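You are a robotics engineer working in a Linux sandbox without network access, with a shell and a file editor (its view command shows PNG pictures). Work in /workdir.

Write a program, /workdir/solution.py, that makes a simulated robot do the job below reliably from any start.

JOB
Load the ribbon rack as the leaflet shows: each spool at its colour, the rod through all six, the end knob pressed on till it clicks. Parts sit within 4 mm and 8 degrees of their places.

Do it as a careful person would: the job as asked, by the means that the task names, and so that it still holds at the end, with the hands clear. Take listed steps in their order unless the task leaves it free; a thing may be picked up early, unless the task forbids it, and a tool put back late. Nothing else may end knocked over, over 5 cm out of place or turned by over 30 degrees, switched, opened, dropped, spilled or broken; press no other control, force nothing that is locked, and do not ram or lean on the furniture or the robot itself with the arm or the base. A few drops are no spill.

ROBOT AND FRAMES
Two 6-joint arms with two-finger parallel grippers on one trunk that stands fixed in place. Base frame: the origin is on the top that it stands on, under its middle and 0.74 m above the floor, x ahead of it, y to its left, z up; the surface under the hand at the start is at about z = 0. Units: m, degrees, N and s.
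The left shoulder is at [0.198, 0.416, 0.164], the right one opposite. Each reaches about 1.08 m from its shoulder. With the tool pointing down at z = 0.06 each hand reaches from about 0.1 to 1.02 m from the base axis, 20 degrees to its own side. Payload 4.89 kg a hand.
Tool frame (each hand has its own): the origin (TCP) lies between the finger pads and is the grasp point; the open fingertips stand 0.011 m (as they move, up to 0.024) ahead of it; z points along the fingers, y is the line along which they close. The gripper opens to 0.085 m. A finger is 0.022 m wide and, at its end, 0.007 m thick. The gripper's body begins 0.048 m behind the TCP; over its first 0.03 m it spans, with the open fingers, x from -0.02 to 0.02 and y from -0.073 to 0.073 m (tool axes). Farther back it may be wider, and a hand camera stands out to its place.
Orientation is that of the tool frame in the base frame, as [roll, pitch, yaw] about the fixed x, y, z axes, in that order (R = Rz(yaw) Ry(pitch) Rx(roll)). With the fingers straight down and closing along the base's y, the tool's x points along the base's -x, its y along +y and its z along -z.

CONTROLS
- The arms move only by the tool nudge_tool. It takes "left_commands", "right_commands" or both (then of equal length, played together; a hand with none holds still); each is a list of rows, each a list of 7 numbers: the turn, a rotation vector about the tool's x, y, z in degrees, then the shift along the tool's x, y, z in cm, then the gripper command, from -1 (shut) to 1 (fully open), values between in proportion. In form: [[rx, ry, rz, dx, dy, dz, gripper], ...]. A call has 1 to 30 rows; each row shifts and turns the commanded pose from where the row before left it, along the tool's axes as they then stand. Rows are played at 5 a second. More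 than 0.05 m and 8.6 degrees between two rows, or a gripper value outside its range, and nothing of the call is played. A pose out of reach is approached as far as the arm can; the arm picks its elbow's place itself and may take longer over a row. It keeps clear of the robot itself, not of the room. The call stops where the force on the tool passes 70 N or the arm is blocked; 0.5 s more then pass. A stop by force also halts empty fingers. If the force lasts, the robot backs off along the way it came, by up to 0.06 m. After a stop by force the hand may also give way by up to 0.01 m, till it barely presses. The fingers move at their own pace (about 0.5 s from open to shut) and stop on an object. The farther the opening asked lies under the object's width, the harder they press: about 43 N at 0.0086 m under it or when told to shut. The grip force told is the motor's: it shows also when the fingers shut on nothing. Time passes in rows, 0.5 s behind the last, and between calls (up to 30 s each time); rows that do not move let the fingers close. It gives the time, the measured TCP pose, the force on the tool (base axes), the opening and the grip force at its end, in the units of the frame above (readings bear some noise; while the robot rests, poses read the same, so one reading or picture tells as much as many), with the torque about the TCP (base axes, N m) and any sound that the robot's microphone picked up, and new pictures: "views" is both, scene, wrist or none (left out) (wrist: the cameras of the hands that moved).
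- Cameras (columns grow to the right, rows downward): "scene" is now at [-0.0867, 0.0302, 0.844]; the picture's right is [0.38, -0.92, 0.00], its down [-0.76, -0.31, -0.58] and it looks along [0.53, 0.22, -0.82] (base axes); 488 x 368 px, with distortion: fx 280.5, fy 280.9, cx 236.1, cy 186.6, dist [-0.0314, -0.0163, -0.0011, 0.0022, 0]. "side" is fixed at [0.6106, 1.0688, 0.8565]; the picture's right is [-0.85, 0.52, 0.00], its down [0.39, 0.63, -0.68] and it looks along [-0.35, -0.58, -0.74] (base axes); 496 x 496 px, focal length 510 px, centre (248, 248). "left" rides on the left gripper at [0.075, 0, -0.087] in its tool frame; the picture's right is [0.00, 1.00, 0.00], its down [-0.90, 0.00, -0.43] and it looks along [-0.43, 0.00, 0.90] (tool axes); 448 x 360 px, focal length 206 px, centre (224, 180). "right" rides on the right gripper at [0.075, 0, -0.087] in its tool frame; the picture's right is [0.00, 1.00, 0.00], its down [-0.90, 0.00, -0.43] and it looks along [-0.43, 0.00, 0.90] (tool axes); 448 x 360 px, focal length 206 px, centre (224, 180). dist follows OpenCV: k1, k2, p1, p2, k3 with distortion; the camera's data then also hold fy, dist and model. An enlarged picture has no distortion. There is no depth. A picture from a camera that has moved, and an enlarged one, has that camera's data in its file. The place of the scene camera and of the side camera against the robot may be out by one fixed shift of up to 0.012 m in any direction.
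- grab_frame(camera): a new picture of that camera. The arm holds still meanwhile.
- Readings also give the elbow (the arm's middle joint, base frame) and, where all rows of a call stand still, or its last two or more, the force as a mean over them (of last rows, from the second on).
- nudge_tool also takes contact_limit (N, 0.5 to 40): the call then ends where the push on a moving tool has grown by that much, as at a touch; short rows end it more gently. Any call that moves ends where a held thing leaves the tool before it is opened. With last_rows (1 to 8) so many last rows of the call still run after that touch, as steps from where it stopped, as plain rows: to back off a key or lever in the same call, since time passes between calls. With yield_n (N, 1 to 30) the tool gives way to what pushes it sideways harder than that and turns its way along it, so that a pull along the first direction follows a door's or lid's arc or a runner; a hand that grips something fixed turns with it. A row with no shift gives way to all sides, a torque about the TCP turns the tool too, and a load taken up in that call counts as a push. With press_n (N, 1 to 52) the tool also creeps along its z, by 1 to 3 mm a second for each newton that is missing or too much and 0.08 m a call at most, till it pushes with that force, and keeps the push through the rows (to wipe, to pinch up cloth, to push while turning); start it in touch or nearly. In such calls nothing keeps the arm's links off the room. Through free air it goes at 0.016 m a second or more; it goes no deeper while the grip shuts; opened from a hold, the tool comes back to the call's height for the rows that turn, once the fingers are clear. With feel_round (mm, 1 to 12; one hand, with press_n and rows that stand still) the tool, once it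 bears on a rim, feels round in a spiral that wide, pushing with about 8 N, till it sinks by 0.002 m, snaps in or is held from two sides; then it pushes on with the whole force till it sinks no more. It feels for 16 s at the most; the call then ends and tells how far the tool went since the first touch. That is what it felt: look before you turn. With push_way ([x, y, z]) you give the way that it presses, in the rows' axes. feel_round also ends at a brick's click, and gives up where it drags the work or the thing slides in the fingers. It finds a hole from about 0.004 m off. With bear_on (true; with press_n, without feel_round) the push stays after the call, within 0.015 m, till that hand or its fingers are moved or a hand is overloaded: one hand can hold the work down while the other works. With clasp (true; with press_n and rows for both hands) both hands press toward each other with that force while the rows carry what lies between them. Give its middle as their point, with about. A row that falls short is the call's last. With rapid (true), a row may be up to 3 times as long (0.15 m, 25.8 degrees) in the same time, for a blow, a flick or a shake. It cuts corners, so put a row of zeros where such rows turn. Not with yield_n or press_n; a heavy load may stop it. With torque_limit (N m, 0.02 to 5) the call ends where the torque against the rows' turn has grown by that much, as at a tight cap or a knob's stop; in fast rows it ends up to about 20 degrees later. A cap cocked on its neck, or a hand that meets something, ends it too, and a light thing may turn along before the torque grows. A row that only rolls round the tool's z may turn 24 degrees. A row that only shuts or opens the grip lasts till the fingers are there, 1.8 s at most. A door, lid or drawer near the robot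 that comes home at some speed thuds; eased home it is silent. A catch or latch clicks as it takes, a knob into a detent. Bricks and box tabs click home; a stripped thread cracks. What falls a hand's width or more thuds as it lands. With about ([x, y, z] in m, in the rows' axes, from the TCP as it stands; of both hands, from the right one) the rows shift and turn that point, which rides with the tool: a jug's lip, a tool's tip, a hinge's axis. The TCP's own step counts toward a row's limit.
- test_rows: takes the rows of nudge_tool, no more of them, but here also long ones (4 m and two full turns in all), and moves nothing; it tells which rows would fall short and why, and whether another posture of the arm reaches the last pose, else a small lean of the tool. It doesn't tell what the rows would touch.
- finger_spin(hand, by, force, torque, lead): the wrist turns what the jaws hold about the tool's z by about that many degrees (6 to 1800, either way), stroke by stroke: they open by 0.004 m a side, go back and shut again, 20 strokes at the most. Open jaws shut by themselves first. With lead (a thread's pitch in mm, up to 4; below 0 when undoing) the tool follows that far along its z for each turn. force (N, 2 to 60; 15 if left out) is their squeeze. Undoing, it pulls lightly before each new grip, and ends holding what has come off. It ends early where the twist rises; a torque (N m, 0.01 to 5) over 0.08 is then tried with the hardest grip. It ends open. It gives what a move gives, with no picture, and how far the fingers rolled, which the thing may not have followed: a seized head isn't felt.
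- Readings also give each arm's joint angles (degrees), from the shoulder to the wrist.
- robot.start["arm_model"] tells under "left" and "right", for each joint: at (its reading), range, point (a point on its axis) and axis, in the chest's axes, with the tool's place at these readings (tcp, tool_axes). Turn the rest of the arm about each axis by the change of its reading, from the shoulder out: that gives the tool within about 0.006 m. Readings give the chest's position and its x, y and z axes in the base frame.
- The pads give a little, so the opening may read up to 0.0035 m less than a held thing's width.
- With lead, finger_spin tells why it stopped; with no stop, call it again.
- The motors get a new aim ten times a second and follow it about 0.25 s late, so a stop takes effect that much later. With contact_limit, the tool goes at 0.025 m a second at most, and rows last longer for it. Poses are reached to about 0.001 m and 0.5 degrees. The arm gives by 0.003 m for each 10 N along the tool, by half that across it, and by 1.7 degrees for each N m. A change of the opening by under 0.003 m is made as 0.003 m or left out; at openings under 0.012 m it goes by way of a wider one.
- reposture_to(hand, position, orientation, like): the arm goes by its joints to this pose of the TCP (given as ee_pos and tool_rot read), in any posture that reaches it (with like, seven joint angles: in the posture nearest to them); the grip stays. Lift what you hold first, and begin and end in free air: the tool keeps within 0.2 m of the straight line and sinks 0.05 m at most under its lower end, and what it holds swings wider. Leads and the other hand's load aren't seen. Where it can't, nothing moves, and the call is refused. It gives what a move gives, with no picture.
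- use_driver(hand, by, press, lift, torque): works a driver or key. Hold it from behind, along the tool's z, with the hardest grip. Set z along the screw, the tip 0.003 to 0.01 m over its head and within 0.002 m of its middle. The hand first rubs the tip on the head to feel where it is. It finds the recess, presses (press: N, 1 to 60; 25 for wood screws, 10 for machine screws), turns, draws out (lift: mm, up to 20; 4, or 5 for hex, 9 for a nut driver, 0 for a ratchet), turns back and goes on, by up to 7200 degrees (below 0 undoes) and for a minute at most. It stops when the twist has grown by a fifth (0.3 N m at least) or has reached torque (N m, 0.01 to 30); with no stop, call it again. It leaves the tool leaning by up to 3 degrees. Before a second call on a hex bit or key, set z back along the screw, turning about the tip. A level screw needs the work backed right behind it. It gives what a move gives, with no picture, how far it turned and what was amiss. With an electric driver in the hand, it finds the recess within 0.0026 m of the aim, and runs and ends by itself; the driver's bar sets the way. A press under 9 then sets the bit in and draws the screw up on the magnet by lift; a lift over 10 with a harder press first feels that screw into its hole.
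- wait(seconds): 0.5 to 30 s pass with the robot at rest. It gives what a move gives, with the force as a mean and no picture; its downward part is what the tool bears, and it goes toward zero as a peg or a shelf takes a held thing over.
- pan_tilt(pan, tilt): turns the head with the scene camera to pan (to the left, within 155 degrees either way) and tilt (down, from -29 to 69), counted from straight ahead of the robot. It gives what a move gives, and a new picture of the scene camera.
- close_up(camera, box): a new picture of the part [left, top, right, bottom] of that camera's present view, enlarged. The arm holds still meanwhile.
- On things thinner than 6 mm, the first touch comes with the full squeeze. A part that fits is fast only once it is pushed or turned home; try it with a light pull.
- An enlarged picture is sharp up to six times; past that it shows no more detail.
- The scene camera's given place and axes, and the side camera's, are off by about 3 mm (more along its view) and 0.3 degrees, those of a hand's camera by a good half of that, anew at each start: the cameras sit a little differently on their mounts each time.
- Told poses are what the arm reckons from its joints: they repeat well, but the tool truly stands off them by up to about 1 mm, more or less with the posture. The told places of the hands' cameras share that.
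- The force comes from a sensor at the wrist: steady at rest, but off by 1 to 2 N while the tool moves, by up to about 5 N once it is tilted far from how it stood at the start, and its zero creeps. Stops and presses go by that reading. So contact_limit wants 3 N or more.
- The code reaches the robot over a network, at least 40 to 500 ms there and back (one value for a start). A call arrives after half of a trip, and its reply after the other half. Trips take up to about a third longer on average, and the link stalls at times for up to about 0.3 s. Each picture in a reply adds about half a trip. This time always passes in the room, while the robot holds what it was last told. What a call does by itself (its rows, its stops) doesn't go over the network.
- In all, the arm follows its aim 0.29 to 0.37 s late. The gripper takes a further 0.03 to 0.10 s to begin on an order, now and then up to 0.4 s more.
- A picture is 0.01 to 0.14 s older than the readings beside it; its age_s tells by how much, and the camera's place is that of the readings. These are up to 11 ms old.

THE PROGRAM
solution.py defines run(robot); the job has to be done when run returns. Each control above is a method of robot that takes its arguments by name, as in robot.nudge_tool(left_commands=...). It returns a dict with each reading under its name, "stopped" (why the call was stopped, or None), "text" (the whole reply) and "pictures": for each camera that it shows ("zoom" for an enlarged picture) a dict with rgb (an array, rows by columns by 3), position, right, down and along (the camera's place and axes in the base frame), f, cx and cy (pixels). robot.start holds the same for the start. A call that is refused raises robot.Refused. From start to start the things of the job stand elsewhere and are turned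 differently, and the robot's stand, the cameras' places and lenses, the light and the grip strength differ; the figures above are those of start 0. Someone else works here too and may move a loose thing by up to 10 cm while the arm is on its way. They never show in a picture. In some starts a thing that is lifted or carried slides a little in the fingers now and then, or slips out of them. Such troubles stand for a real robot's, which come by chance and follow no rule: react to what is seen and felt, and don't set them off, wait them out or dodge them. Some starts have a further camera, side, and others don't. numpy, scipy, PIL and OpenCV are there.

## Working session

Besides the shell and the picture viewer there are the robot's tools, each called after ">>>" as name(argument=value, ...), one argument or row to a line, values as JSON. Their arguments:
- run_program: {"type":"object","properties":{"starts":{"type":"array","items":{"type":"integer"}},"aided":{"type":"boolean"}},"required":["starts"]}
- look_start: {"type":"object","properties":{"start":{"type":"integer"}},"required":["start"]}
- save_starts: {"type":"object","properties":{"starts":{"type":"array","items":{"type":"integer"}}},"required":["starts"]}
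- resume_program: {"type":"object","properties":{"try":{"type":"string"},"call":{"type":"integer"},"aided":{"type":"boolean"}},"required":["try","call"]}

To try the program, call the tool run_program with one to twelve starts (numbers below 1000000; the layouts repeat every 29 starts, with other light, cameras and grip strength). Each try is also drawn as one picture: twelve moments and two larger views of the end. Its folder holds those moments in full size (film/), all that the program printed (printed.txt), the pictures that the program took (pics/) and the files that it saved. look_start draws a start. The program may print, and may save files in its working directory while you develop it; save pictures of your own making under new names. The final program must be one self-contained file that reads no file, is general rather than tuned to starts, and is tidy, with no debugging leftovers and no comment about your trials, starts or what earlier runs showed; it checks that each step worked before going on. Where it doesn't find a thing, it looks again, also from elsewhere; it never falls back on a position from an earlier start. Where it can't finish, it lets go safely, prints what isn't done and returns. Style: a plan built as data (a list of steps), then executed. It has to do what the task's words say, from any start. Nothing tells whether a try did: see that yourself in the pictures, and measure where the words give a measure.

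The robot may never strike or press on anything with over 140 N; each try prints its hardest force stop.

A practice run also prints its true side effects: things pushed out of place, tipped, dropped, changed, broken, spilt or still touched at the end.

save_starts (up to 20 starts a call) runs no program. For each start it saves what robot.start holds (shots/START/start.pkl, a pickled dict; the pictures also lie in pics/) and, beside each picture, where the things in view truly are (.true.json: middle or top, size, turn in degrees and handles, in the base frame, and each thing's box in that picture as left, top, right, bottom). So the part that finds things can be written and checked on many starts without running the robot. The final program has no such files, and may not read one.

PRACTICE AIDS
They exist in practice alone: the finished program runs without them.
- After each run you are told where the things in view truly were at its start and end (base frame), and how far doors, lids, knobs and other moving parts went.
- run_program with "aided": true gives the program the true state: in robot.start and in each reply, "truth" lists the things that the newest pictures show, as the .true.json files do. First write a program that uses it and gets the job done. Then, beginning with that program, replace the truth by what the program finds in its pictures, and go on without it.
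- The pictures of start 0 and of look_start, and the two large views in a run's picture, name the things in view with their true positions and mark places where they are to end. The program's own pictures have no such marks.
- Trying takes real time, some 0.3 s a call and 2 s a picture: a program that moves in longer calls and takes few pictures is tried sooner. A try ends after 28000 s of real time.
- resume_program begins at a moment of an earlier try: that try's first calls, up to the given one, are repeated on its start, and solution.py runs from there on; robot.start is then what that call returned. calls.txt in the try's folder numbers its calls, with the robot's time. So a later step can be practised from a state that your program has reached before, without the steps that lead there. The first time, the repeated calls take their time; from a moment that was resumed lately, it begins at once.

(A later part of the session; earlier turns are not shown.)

>>> run_program(
  starts=[145,146,147,148,149,150,151,152,153,154],
)

```text
start 145: the program ran to its end; ended at 712 s after 443 calls; force stops 0; side effects: none; picture: runs/051_start145/film.png
truly, at the start (base frame, m): ribbon rack middle [0.338, 0.327, 0.04], turned -107.0 degrees; red ribbon spool middle [0.203, 0.082, 0.02], turned -100.0 degrees; orange ribbon spool middle [0.399, 0.531, 0.022], turned 61.0 degrees; yellow ribbon spool middle [0.197, 0.18, 0.019], turned 55.0 degrees; green ribbon spool middle [0.319, 0.666, 0.022], turned 77.0 degrees; blue ribbon spool middle [0.4, 0.697, 0.022], turned 5.0 degrees; purple ribbon spool middle [0.256, 0.584, 0.022], turned 95.0 degrees; spool rod middle [0.458, 0.138, 0.03], turned 180.0 degrees; rod end knob middle [0.487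, 0.533, 0.02], turned 115.0 degrees; storage label middle [0.267, 0.825, 0.075], turned -90.0 degrees; label feeder middle [0.293, 0.825, 0.038], turned -90.0 degrees; washing soda box middle [0.317, 0.965, 0.018], turned 3.0 degrees; liner box middle [0.317, 1.05, 0.02], turned -2.0 degrees; rod rest middle [0.457, 0.14, 0.02], turned -90.0 degrees; ribbon rack leaflet middle [0.631, 0.34, 0.142], turned -90.0 degrees; carton leaflet middle [0.516, 1.14, 0.133], turned -90.0 degrees
truly, at the end (base frame, m): ribbon rack middle [0.346, 0.333, 0.04], turned -102.0 degrees; red ribbon spool middle [0.369, 0.41, 0.051], turned -12.0 degrees; orange ribbon spool middle [0.362, 0.379, 0.051], turned 168.0 degrees; yellow ribbon spool middle [0.356, 0.347, 0.051], turned 168.0 degrees; green ribbon spool middle [0.349, 0.317, 0.051], turned -12.0 degrees; blue ribbon spool middle [0.342, 0.286, 0.051], turned -12.0 degrees; purple ribbon spool middle [0.335, 0.254, 0.051], turned -12.0 degrees; spool rod middle [0.351, 0.327, 0.053], turned 168.0 degrees; rod end knob middle [0.378, 0.447, 0.053], turned 167.0 degrees; ribbon rack leaflet middle [0.631, 0.34, 0.142], turned -90.0 degrees; grey work board middle [0.472, 0.34, 0.005], turned -90.0 degrees; polishing cloth middle [0.285, -0.185, 0.019], its own corners [[0.326, -0.287, 0.002], [0.292, -0.167, 0.001], [0.291, -0.086, 0.001], [0.172, -0.256, 0.001]], 35% lying open; rod rest middle [0.458, 0.14, 0.02], turned -90.0 degrees
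Could not stand the rack where both ends can be reached: the rack has slipped out of the fingers.
Could not put the purple spool at its dot: the purple spool has slipped out of the fingers.
The rack is loaded and the knob has clicked.

start 146: the program ran to its end; ended at 625 s after 396 calls; force stops 0; side effects: none; picture: runs/051_start146/film.png
truly, at the start (base frame, m): ribbon rack middle [0.311, -0.166, 0.04], turned -14.0 degrees; red ribbon spool middle [0.187, -0.589, 0.018], turned -24.0 degrees; orange ribbon spool middle [0.371, -0.031, 0.022], turned -90.0 degrees; yellow ribbon spool middle [0.198, -0.483, 0.021], turned 0.0 degrees; green ribbon spool middle [0.212, 0.09, 0.022], turned -73.0 degrees; blue ribbon spool middle [0.383, 0.052, 0.022], turned -117.0 degrees; purple ribbon spool middle [0.204, -0.035, 0.022], turned -121.0 degrees; spool rod middle [0.451, -0.453, 0.03], turned -180.0 degrees; rod end knob middle [0.463, -0.003, 0.02], turned -45.0 degrees; ribbon rack leaflet middle [0.622, -0.249, 0.142], turned -90.0 degrees; grey work board middle [0.463, -0.25, 0.005], turned -90.0 degrees; rod rest middle [0.45, -0.45, 0.02], turned -90.0 degrees; label feeder middle [0.293, 0.225, 0.038], turned -90.0 degrees; storage label middle [0.267, 0.225, 0.075], turned -90.0 degrees
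truly, at the end (base frame, m): ribbon rack middle [0.337, -0.247, 0.04], turned -90.0 degrees; red ribbon spool middle [0.343, -0.166, 0.051], turned 0.0 degrees; orange ribbon spool middle [0.343, -0.198, 0.051], turned 180.0 degrees; yellow ribbon spool middle [0.343, -0.231, 0.051], turned 180.0 degrees; green ribbon spool middle [0.343, -0.262, 0.051], turned 180.0 degrees; blue ribbon spool middle [0.343, -0.294, 0.051], turned -180.0 degrees; purple ribbon spool middle [0.343, -0.327, 0.051], turned 180.0 degrees; spool rod middle [0.343, -0.251, 0.053], turned 180.0 degrees; rod end knob middle [0.343, -0.129, 0.053], turned 0.0 degrees; carton leaflet middle [0.516, 0.54, 0.133], turned -90.0 degrees; grey work board middle [0.463, -0.25, 0.005], turned -90.0 degrees; ribbon rack leaflet middle [0.622, -0.249, 0.142], turned -90.0 degrees; liner box middle [0.317, 0.45, 0.02], turned -2.0 degrees
The rack is loaded and the knob has clicked.

start 147: the program ran to its end; ended at 566 s after 385 calls; force stops 0; side effects: none; picture: runs/051_start147/film.png
truly, at the start (base frame, m): ribbon rack middle [0.375, 0.44, 0.04], turned -86.0 degrees; red ribbon spool middle [0.254, 0.014, 0.022], turned 169.0 degrees; orange ribbon spool middle [0.38, 0.615, 0.022], turned -75.0 degrees; yellow ribbon spool middle [0.215, 0.13, 0.022], turned -79.0 degrees; green ribbon spool middle [0.244, 0.711, 0.022], turned -90.0 degrees; blue ribbon spool middle [0.392, 0.701, 0.022], turned -105.0 degrees; purple ribbon spool middle [0.217, 0.599, 0.022], turned 103.0 degrees; spool rod middle [0.452, 0.154, 0.03], turned 180.0 degrees; rod end knob middle [0.464, 0.654, 0.02], turned 41.0 degrees; storage label middle [0.267, 0.825, 0.075],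 turned -90.0 degrees; label feeder middle [0.293, 0.825, 0.038], turned -90.0 degrees; washing soda box middle [0.317, 0.965, 0.018], turned 3.0 degrees; liner box middle [0.317, 1.05, 0.02], turned -2.0 degrees; carton leaflet middle [0.516, 1.14, 0.133], turned -90.0 degrees; rod rest middle [0.451, 0.156, 0.02], turned -90.0 degrees; polishing cloth middle [0.285, -0.185, 0.019], its own corners [[0.326, -0.287, 0.002], [0.292, -0.167, 0.001], [0.291, -0.086, 0.001], [0.172, -0.256, 0.001]], 35% lying open
truly, at the end (base frame, m): ribbon rack middle [0.378, 0.421, 0.04], turned -91.0 degrees; red ribbon spool middle [0.386, 0.501, 0.051], turned 179.0 degrees; orange ribbon spool middle [0.385, 0.469, 0.051], turned 179.0 degrees; yellow ribbon spool middle [0.385, 0.437, 0.051], turned -1.0 degrees; green ribbon spool middle [0.384, 0.404, 0.051], turned 179.0 degrees; blue ribbon spool middle [0.383, 0.372, 0.051], turned 179.0 degrees; purple ribbon spool middle [0.383, 0.34, 0.051], turned -1.0 degrees; spool rod middle [0.384, 0.416, 0.053], turned 179.0 degrees; rod end knob middle [0.386, 0.539, 0.053], turned 179.0 degrees; ribbon rack leaflet middle [0.627, 0.355, 0.142], turned -90.0 degrees; grey work board middle [0.468, 0.356, 0.005], turned -90.0 degrees; polishing cloth middle [0.285, -0.185, 0.019], its own corners [[0.326, -0.287, 0.002], [0.292, -0.167, 0.001], [0.291, -0.086, 0.001], [0.172, -0.256, 0.001]], 35% lying open; rod rest middle [0.452, 0.156, 0.02], turned -90.0 degrees
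The rack is loaded and the knob has clicked.

start 148: the program ran to its end; ended at 709 s after 493 calls; force stops 0; side effects: none; picture: runs/051_start148/film.png
truly, at the start (base frame, m): ribbon rack middle [0.326, 0.366, 0.04], turned -19.0 degrees; red ribbon spool middle [0.22, 0.036, 0.022], turned 105.0 degrees; orange ribbon spool middle [0.398, 0.535, 0.022], turned -147.0 degrees; yellow ribbon spool middle [0.275, 0.231, 0.022], turned 107.0 degrees; green ribbon spool middle [0.203, 0.639, 0.02], turned -148.0 degrees; blue ribbon spool middle [0.411, 0.688, 0.022], turned 73.0 degrees; purple ribbon spool middle [0.294, 0.546, 0.022], turned 171.0 degrees; spool rod middle [0.458, 0.138, 0.03], turned 180.0 degrees; rod end knob middle [0.437, 0.614, 0.02], turned -21.0 degrees; storage label middle [0.267, 0.825, 0.075], turned -90.0 degrees; label feeder middle [0.293, 0.825, 0.038], turned -90.0 degrees; washing soda box middle [0.317, 0.965, 0.018], turned 3.0 degrees; liner box middle [0.317, 1.05, 0.02], turned -2.0 degrees; rod rest middle [0.457, 0.14, 0.02], turned -90.0 degrees; carton leaflet middle [0.516, 1.14, 0.133], turned -90.0 degrees; polishing cloth middle [0.285, -0.185, 0.019], its own corners [[0.326, -0.287, 0.002], [0.292, -0.167, 0.001], [0.291, -0.086, 0.001], [0.172, -0.256, 0.001]], 35% lying open
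truly, at the end (base frame, m): ribbon rack middle [0.383, 0.329, 0.04], turned -91.0 degrees; red ribbon spool middle [0.39, 0.41, 0.051], turned 179.0 degrees; orange ribbon spool middle [0.389, 0.378, 0.051], turned 179.0 degrees; yellow ribbon spool middle [0.389, 0.346, 0.051], turned -1.0 degrees; green ribbon spool middle [0.389, 0.314, 0.051], turned 179.0 degrees; blue ribbon spool middle [0.388, 0.282, 0.051], turned -1.0 degrees; purple ribbon spool middle [0.388, 0.249, 0.051], turned 179.0 degrees; spool rod middle [0.389, 0.325, 0.053], turned 179.0 degrees; rod end knob middle [0.391, 0.447, 0.053], turned 179.0 degrees; ribbon rack leaflet middle [0.631, 0.34, 0.142], turned -90.0 degrees; grey work board middle [0.472, 0.34, 0.005], turned -90.0 degrees; polishing cloth middle [0.285, -0.185, 0.019], its own corners [[0.326, -0.287, 0.002], [0.292, -0.167, 0.001], [0.291, -0.086, 0.001], [0.172, -0.256, 0.001]], 35% lying open; rod rest middle [0.458, 0.14, 0.02], turned -90.0 degrees
Could not put the red spool at its dot: the red spool has slipped out of the fingers.
Could not stand the rack where both ends can be reached: the rack has slipped out of the fingers.
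Could not put the purple spool at its dot: the purple spool has slipped out of the fingers.
The rack is loaded and the knob has clicked.

start 149: the program ran to its end; ended at 707 s after 391 calls; force stops 0; side effects: none; picture: runs/051_start149/film.png
truly, at the start (base frame, m): ribbon rack middle [0.346, 0.374, 0.04], turned -25.0 degrees; red ribbon spool middle [0.311, -0.047, 0.022], turned 4.0 degrees; orange ribbon spool middle [0.375, 0.552, 0.022], turned -4.0 degrees; yellow ribbon spool middle [0.218, 0.068, 0.022], turned 83.0 degrees; green ribbon spool middle [0.251, 0.704, 0.022], turned 150.0 degrees; blue ribbon spool middle [0.416, 0.693, 0.022], turned 151.0 degrees; purple ribbon spool middle [0.264, 0.557, 0.022], turned -113.0 degrees; spool rod middle [0.458, 0.138, 0.03], turned -180.0 degrees; rod end knob middle [0.47, 0.54, 0.02], turned -159.0 degrees; storage label middle [0.267, 0.825, 0.075], turned -90.0 degrees; label feeder middle [0.293, 0.825, 0.038], turned -90.0 degrees; washing soda box middle [0.317, 0.965, 0.018], turned 3.0 degrees; liner box middle [0.317, 1.05, 0.02], turned -2.0 degrees; rod rest middle [0.457, 0.14, 0.02], turned -90.0 degrees; carton leaflet middle [0.515, 1.14, 0.133], turned -90.0 degrees; polishing cloth middle [0.285, -0.185, 0.019], its own corners [[0.327, -0.287, 0.002], [0.292, -0.167, 0.001], [0.291, -0.086, 0.001], [0.172, -0.256, 0.001]], 35% lying open
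truly, at the end (base frame, m): ribbon rack middle [0.358, 0.344, 0.04], turned -91.0 degrees; red ribbon spool middle [0.365, 0.424, 0.051], turned 0.0 degrees; orange ribbon spool middle [0.364, 0.392, 0.051], turned 0.0 degrees; yellow ribbon spool middle [0.364, 0.36, 0.051], turned 179.0 degrees; green ribbon spool middle [0.364, 0.328, 0.051], turned 180.0 degrees; blue ribbon spool middle [0.364, 0.296, 0.051], turned 180.0 degrees; purple ribbon spool middle [0.363, 0.264, 0.051], turned 180.0 degrees; spool rod middle [0.364, 0.339, 0.053], turned 180.0 degrees; rod end knob middle [0.365, 0.461, 0.053], turned 0.0 degrees; ribbon rack leaflet middle [0.631, 0.34, 0.142], turned -90.0 degrees; grey work board middle [0.472, 0.34, 0.005], turned -90.0 degrees; polishing cloth middle [0.285, -0.185, 0.019], its own corners [[0.327, -0.287, 0.002], [0.292, -0.167, 0.001], [0.291, -0.086, 0.001], [0.172, -0.256, 0.001]], 35% lying open; rod rest middle [0.457, 0.14, 0.02], turned -90.0 degrees
The rack is loaded and the knob has clicked.

start 150: the program ran to its end; ended at 801 s after 472 calls; force stops 0; side effects: none; picture: runs/051_start150/film.png
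truly, at the start (base frame, m): ribbon rack middle [0.333, 0.359, 0.04], turned 104.0 degrees; red ribbon spool middle [0.316, 0.017, 0.022], turned -172.0 degrees; orange ribbon spool middle [0.385, 0.53, 0.022], turned -13.0 degrees; yellow ribbon spool middle [0.201, 0.115, 0.02], turned -67.0 degrees; green ribbon spool middle [0.244, 0.679, 0.022], turned 71.0 degrees; blue ribbon spool middle [0.363, 0.697, 0.022], turned -147.0 degrees; purple ribbon spool middle [0.234, 0.594, 0.022], turned 76.0 degrees; spool rod middle [0.458, 0.138, 0.03], turned 180.0 degrees; rod end knob middle [0.47, 0.482, 0.02], turned -40.0 degrees; rod rest middle [0.457, 0.14, 0.02], turned -90.0 degrees; ribbon rack leaflet middle [0.631, 0.34, 0.142], turned -90.0 degrees; grey work board middle [0.472, 0.34, 0.005], turned -90.0 degrees; polishing cloth middle [0.285, -0.185, 0.019], its own corners [[0.326, -0.287, 0.002], [0.292, -0.167, 0.001], [0.291, -0.086, 0.001], [0.172, -0.256, 0.001]], 35% lying open
truly, at the end (base frame, m): ribbon rack middle [0.378, 0.346, 0.04], turned -91.0 degrees; red ribbon spool middle [0.385, 0.427, 0.051], turned 179.0 degrees; orange ribbon spool middle [0.384, 0.394, 0.051], turned -1.0 degrees; yellow ribbon spool middle [0.384, 0.363, 0.051], turned -1.0 degrees; green ribbon spool middle [0.384, 0.33, 0.051], turned 0.0 degrees; blue ribbon spool middle [0.383, 0.298, 0.051], turned 180.0 degrees; purple ribbon spool middle [0.383, 0.267, 0.051], turned -1.0 degrees; spool rod middle [0.384, 0.342, 0.053], turned 179.0 degrees; rod end knob middle [0.385, 0.464, 0.053], turned 179.0 degrees; ribbon rack leaflet middle [0.631, 0.34, 0.142], turned -90.0 degrees; grey work board middle [0.472, 0.34, 0.005], turned -90.0 degrees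; polishing cloth middle [0.285, -0.185, 0.019], its own corners [[0.326, -0.287, 0.002], [0.292, -0.167, 0.001], [0.291, -0.086, 0.001], [0.172, -0.256, 0.001]], 35% lying open; rod rest middle [0.458, 0.14, 0.02], turned -89.0 degrees
Could not put the orange spool at its dot: the orange spool has slipped out of the fingers.
Could not put the purple spool at its dot: the purple spool has slipped out of the fingers.
Could not check the six spools: the red spool does not sit in its slot.
The rack is loaded and the knob has clicked.

start 151: the program ran to its end; ended at 626 s after 380 calls; force stops 0; side effects: none; picture: runs/051_start151/film.png
truly, at the start (base frame, m): ribbon rack middle [0.384, 0.343, 0.04], turned 12.0 degrees; red ribbon spool middle [0.263, -0.026, 0.022], turned -117.0 degrees; orange ribbon spool middle [0.377, 0.556, 0.022], turned -91.0 degrees; yellow ribbon spool middle [0.221, 0.188, 0.022], turned -27.0 degrees; green ribbon spool middle [0.268, 0.63, 0.022], turned -5.0 degrees; blue ribbon spool middle [0.414, 0.669, 0.022], turned 2.0 degrees; purple ribbon spool middle [0.256, 0.53, 0.022], turned -162.0 degrees; spool rod middle [0.446, 0.133, 0.03], turned 179.0 degrees; rod end knob middle [0.445, 0.456, 0.02], turned -55.0 degrees; rod rest middle [0.445, 0.135, 0.02], turned -91.0 degrees; ribbon rack leaflet middle [0.622, 0.332, 0.142], turned -91.0 degrees; grey work board middle [0.464, 0.335, 0.005], turned -91.0 degrees; polishing cloth middle [0.285, -0.185, 0.019], its own corners [[0.326, -0.287, 0.002], [0.292, -0.167, 0.001], [0.291, -0.086, 0.001], [0.172, -0.256, 0.001]], 35% lying open
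truly, at the end (base frame, m): ribbon rack middle [0.34, 0.341, 0.04], turned -91.0 degrees; red ribbon spool middle [0.347, 0.422, 0.051], turned 179.0 degrees; orange ribbon spool middle [0.346, 0.39, 0.051], turned 179.0 degrees; yellow ribbon spool middle [0.346, 0.358, 0.051], turned 179.0 degrees; green ribbon spool middle [0.345, 0.325, 0.051], turned 180.0 degrees; blue ribbon spool middle [0.345, 0.293, 0.051], turned -1.0 degrees; purple ribbon spool middle [0.345, 0.262, 0.051], turned -1.0 degrees; spool rod middle [0.345, 0.337, 0.053], turned 179.0 degrees; rod end knob middle [0.347, 0.46, 0.053], turned 179.0 degrees; ribbon rack leaflet middle [0.622, 0.332, 0.142], turned -91.0 degrees; grey work board middle [0.464, 0.335, 0.005], turned -91.0 degrees; polishing cloth middle [0.285, -0.185, 0.019], its own corners [[0.326, -0.287, 0.002], [0.292, -0.167, 0.001], [0.291, -0.086, 0.001], [0.172, -0.256, 0.001]], 35% lying open; rod rest middle [0.446, 0.135, 0.02], turned -91.0 degrees
The rack is loaded and the knob has clicked.

start 152: the program ran to its end; ended at 612 s after 397 calls; force stops 0; side effects: none; picture: runs/051_start152/film.png
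truly, at the start (base frame, m): ribbon rack middle [0.322, -0.177, 0.04], turned -178.0 degrees; red ribbon spool middle [0.282, -0.535, 0.022], turned 109.0 degrees; orange ribbon spool middle [0.338, -0.026, 0.022], turned 25.0 degrees; yellow ribbon spool middle [0.162, -0.489, 0.022], turned -156.0 degrees; green ribbon spool middle [0.146, 0.059, 0.019], turned 138.0 degrees; blue ribbon spool middle [0.329, 0.115, 0.022], turned 22.0 degrees; purple ribbon spool middle [0.195, -0.04, 0.022], turned -122.0 degrees; spool rod middle [0.406, -0.428, 0.03], turned -180.0 degrees; rod end knob middle [0.411, 0.028, 0.02], turned 14.0 degrees; ribbon rack leaflet middle [0.578, -0.225, 0.142], turned -90.0 degrees; grey work board middle [0.42, -0.226, 0.005], turned -90.0 degrees; rod rest middle [0.406, -0.426, 0.02], turned -90.0 degrees
truly, at the end (base frame, m): ribbon rack middle [0.325, -0.205, 0.04], turned -89.0 degrees; red ribbon spool middle [0.33, -0.124, 0.051], turned -179.0 degrees; orange ribbon spool middle [0.33, -0.157, 0.051], turned 1.0 degrees; yellow ribbon spool middle [0.33, -0.188, 0.051], turned 1.0 degrees; green ribbon spool middle [0.331, -0.22, 0.051], turned 1.0 degrees; blue ribbon spool middle [0.331, -0.252, 0.051], turned 1.0 degrees; purple ribbon spool middle [0.331, -0.284, 0.051], turned -179.0 degrees; spool rod middle [0.33, -0.209, 0.053], turned -179.0 degrees; rod end knob middle [0.329, -0.087, 0.053], turned 1.0 degrees; carton leaflet middle [0.466, 0.59, 0.133], turned -90.0 degrees; ribbon rack leaflet middle [0.578, -0.225, 0.142], turned -90.0 degrees; grey work board middle [0.42, -0.226, 0.005], turned -90.0 degrees; rod rest middle [0.406, -0.426, 0.02], turned -90.0 degrees; liner box middle [0.267, 0.5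, 0.02], turned -2.0 degrees
The rack is loaded and the knob has clicked.

start 153: the program ran to its end; ended at 650 s after 447 calls; force stops 0; side effects: none; picture: runs/051_start153/film.png
truly, at the start (base frame, m): ribbon rack middle [0.353, 0.394, 0.04], turned 170.0 degrees; red ribbon spool middle [0.196, 0.074, 0.019], turned -41.0 degrees; orange ribbon spool middle [0.382, 0.56, 0.022], turned -90.0 degrees; yellow ribbon spool middle [0.29, 0.097, 0.022], turned -111.0 degrees; green ribbon spool middle [0.292, 0.706, 0.022], turned -111.0 degrees; blue ribbon spool middle [0.435, 0.718, 0.022], turned 9.0 degrees; purple ribbon spool middle [0.269, 0.531, 0.022], turned 150.0 degrees; spool rod middle [0.458, 0.138, 0.03], turned 180.0 degrees; rod end knob middle [0.466, 0.521, 0.02], turned 41.0 degrees; storage label middle [0.267, 0.825, 0.075], turned -90.0 degrees; label feeder middle [0.293, 0.825, 0.038], turned -90.0 degrees; washing soda box middle [0.317, 0.965, 0.018], turned 3.0 degrees; rod rest middle [0.457, 0.14, 0.02], turned -90.0 degrees; liner box middle [0.317, 1.05, 0.02], turned -2.0 degrees; polishing cloth middle [0.285, -0.185, 0.019], its own corners [[0.326, -0.287, 0.002], [0.292, -0.167, 0.001], [0.291, -0.086, 0.001], [0.172, -0.256, 0.001]], 35% lying open
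truly, at the end (base frame, m): ribbon rack middle [0.378, 0.368, 0.04], turned -90.0 degrees; red ribbon spool middle [0.384, 0.448, 0.051], turned 0.0 degrees; orange ribbon spool middle [0.384, 0.416, 0.051], turned -180.0 degrees; yellow ribbon spool middle [0.384, 0.384, 0.051], turned 0.0 degrees; green ribbon spool middle [0.384, 0.352, 0.051], turned -180.0 degrees; blue ribbon spool middle [0.384, 0.32, 0.051], turned 0.0 degrees; purple ribbon spool middle [0.385, 0.288, 0.051], turned 0.0 degrees; spool rod middle [0.384, 0.363, 0.053], turned -180.0 degrees; rod end knob middle [0.384, 0.486, 0.053], turned 0.0 degrees; ribbon rack leaflet middle [0.631, 0.34, 0.142], turned -90.0 degrees; grey work board middle [0.472, 0.34, 0.005], turned -90.0 degrees; polishing cloth middle [0.285, -0.185, 0.019], its own corners [[0.326, -0.287, 0.002], [0.292, -0.167, 0.001], [0.291, -0.086, 0.001], [0.172, -0.256, 0.001]], 35% lying open; rod rest middle [0.458, 0.14, 0.02], turned -90.0 degrees
Could not press the knob on at the red end: the knob has slipped out of the fingers.
The rack is loaded and the knob has clicked.

start 154: the program ran to its end; ended at 664 s after 389 calls; force stops 0; side effects: none; picture: runs/051_start154/film.png
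truly, at the start (base frame, m): ribbon rack middle [0.317, 0.326, 0.04], turned -81.0 degrees; red ribbon spool middle [0.202, 0.049, 0.022], turned -116.0 degrees; orange ribbon spool middle [0.367, 0.534, 0.022], turned -89.0 degrees; yellow ribbon spool middle [0.281, 0.103, 0.022], turned -89.0 degrees; green ribbon spool middle [0.199, 0.632, 0.022], turned 116.0 degrees; blue ribbon spool middle [0.38, 0.607, 0.022], turned -95.0 degrees; purple ribbon spool middle [0.211, 0.438, 0.022], turned -2.0 degrees; spool rod middle [0.447, 0.112, 0.03], turned -179.0 degrees; rod end knob middle [0.453, 0.577, 0.02], turned 95.0 degrees; storage label middle [0.267, 0.825, 0.075], turned -90.0 degrees; label feeder middle [0.293, 0.825, 0.038], turned -90.0 degrees; washing soda box middle [0.317, 0.965, 0.018], turned 3.0 degrees; liner box middle [0.317, 1.05, 0.02], turned -2.0 degrees; rod rest middle [0.446, 0.115, 0.02], turned -89.0 degrees; polishing cloth middle [0.285, -0.185, 0.019], its own corners [[0.326, -0.287, 0.002], [0.292, -0.167, 0.001], [0.291, -0.086, 0.001], [0.172, -0.256, 0.001]], 35% lying open; carton leaflet middle [0.516, 1.14, 0.133], turned -90.0 degrees
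truly, at the end (base frame, m): ribbon rack middle [0.35, 0.333, 0.04], turned -89.0 degrees; red ribbon spool middle [0.355, 0.414, 0.051], turned 1.0 degrees; orange ribbon spool middle [0.356, 0.382, 0.051], turned 1.0 degrees; yellow ribbon spool middle [0.356, 0.35, 0.051], turned 1.0 degrees; green ribbon spool middle [0.356, 0.318, 0.051], turned 1.0 degrees; blue ribbon spool middle [0.356, 0.285, 0.051], turned -180.0 degrees; purple ribbon spool middle [0.357, 0.253, 0.051], turned -179.0 degrees; spool rod middle [0.356, 0.329, 0.053], turned -179.0 degrees; rod end knob middle [0.355, 0.451, 0.053], turned 1.0 degrees; ribbon rack leaflet middle [0.617, 0.316, 0.142], turned -89.0 degrees; grey work board middle [0.459, 0.315, 0.005], turned -89.0 degrees; rod rest middle [0.447, 0.115, 0.02], turned -89.0 degrees; polishing cloth middle [0.285, -0.185, 0.019], its own corners [[0.326, -0.287, 0.002], [0.292, -0.167, 0.001], [0.291, -0.086, 0.001], [0.172, -0.256, 0.001]], 35% lying open
The rack is loaded and the knob has clicked.
```

```bash
cd /workdir && grep -E "BARRED|TROUBLE|out of reach|leant" runs/051_*/log.txt | cut -c1-330
```

```text
runs/051_start145/log.txt:!! TROUBLE the rack has slipped out of the fingers
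runs/051_start145/log.txt:!! TROUBLE the purple spool has slipped out of the fingers
runs/051_start148/log.txt:!! TROUBLE the red spool has slipped out of the fingers
runs/051_start148/log.txt:!! TROUBLE the rack has slipped out of the fingers
runs/051_start148/log.txt:!! TROUBLE the purple spool has slipped out of the fingers
runs/051_start150/log.txt:!! TROUBLE the orange spool has slipped out of the fingers
runs/051_start150/log.txt:!! TROUBLE the purple spool has slipped out of the fingers
runs/051_start150/log.txt:!! TROUBLE the red spool does not sit in its slot
runs/051_start153/log.txt:!! TROUBLE the knob has slipped out of the fingers
```

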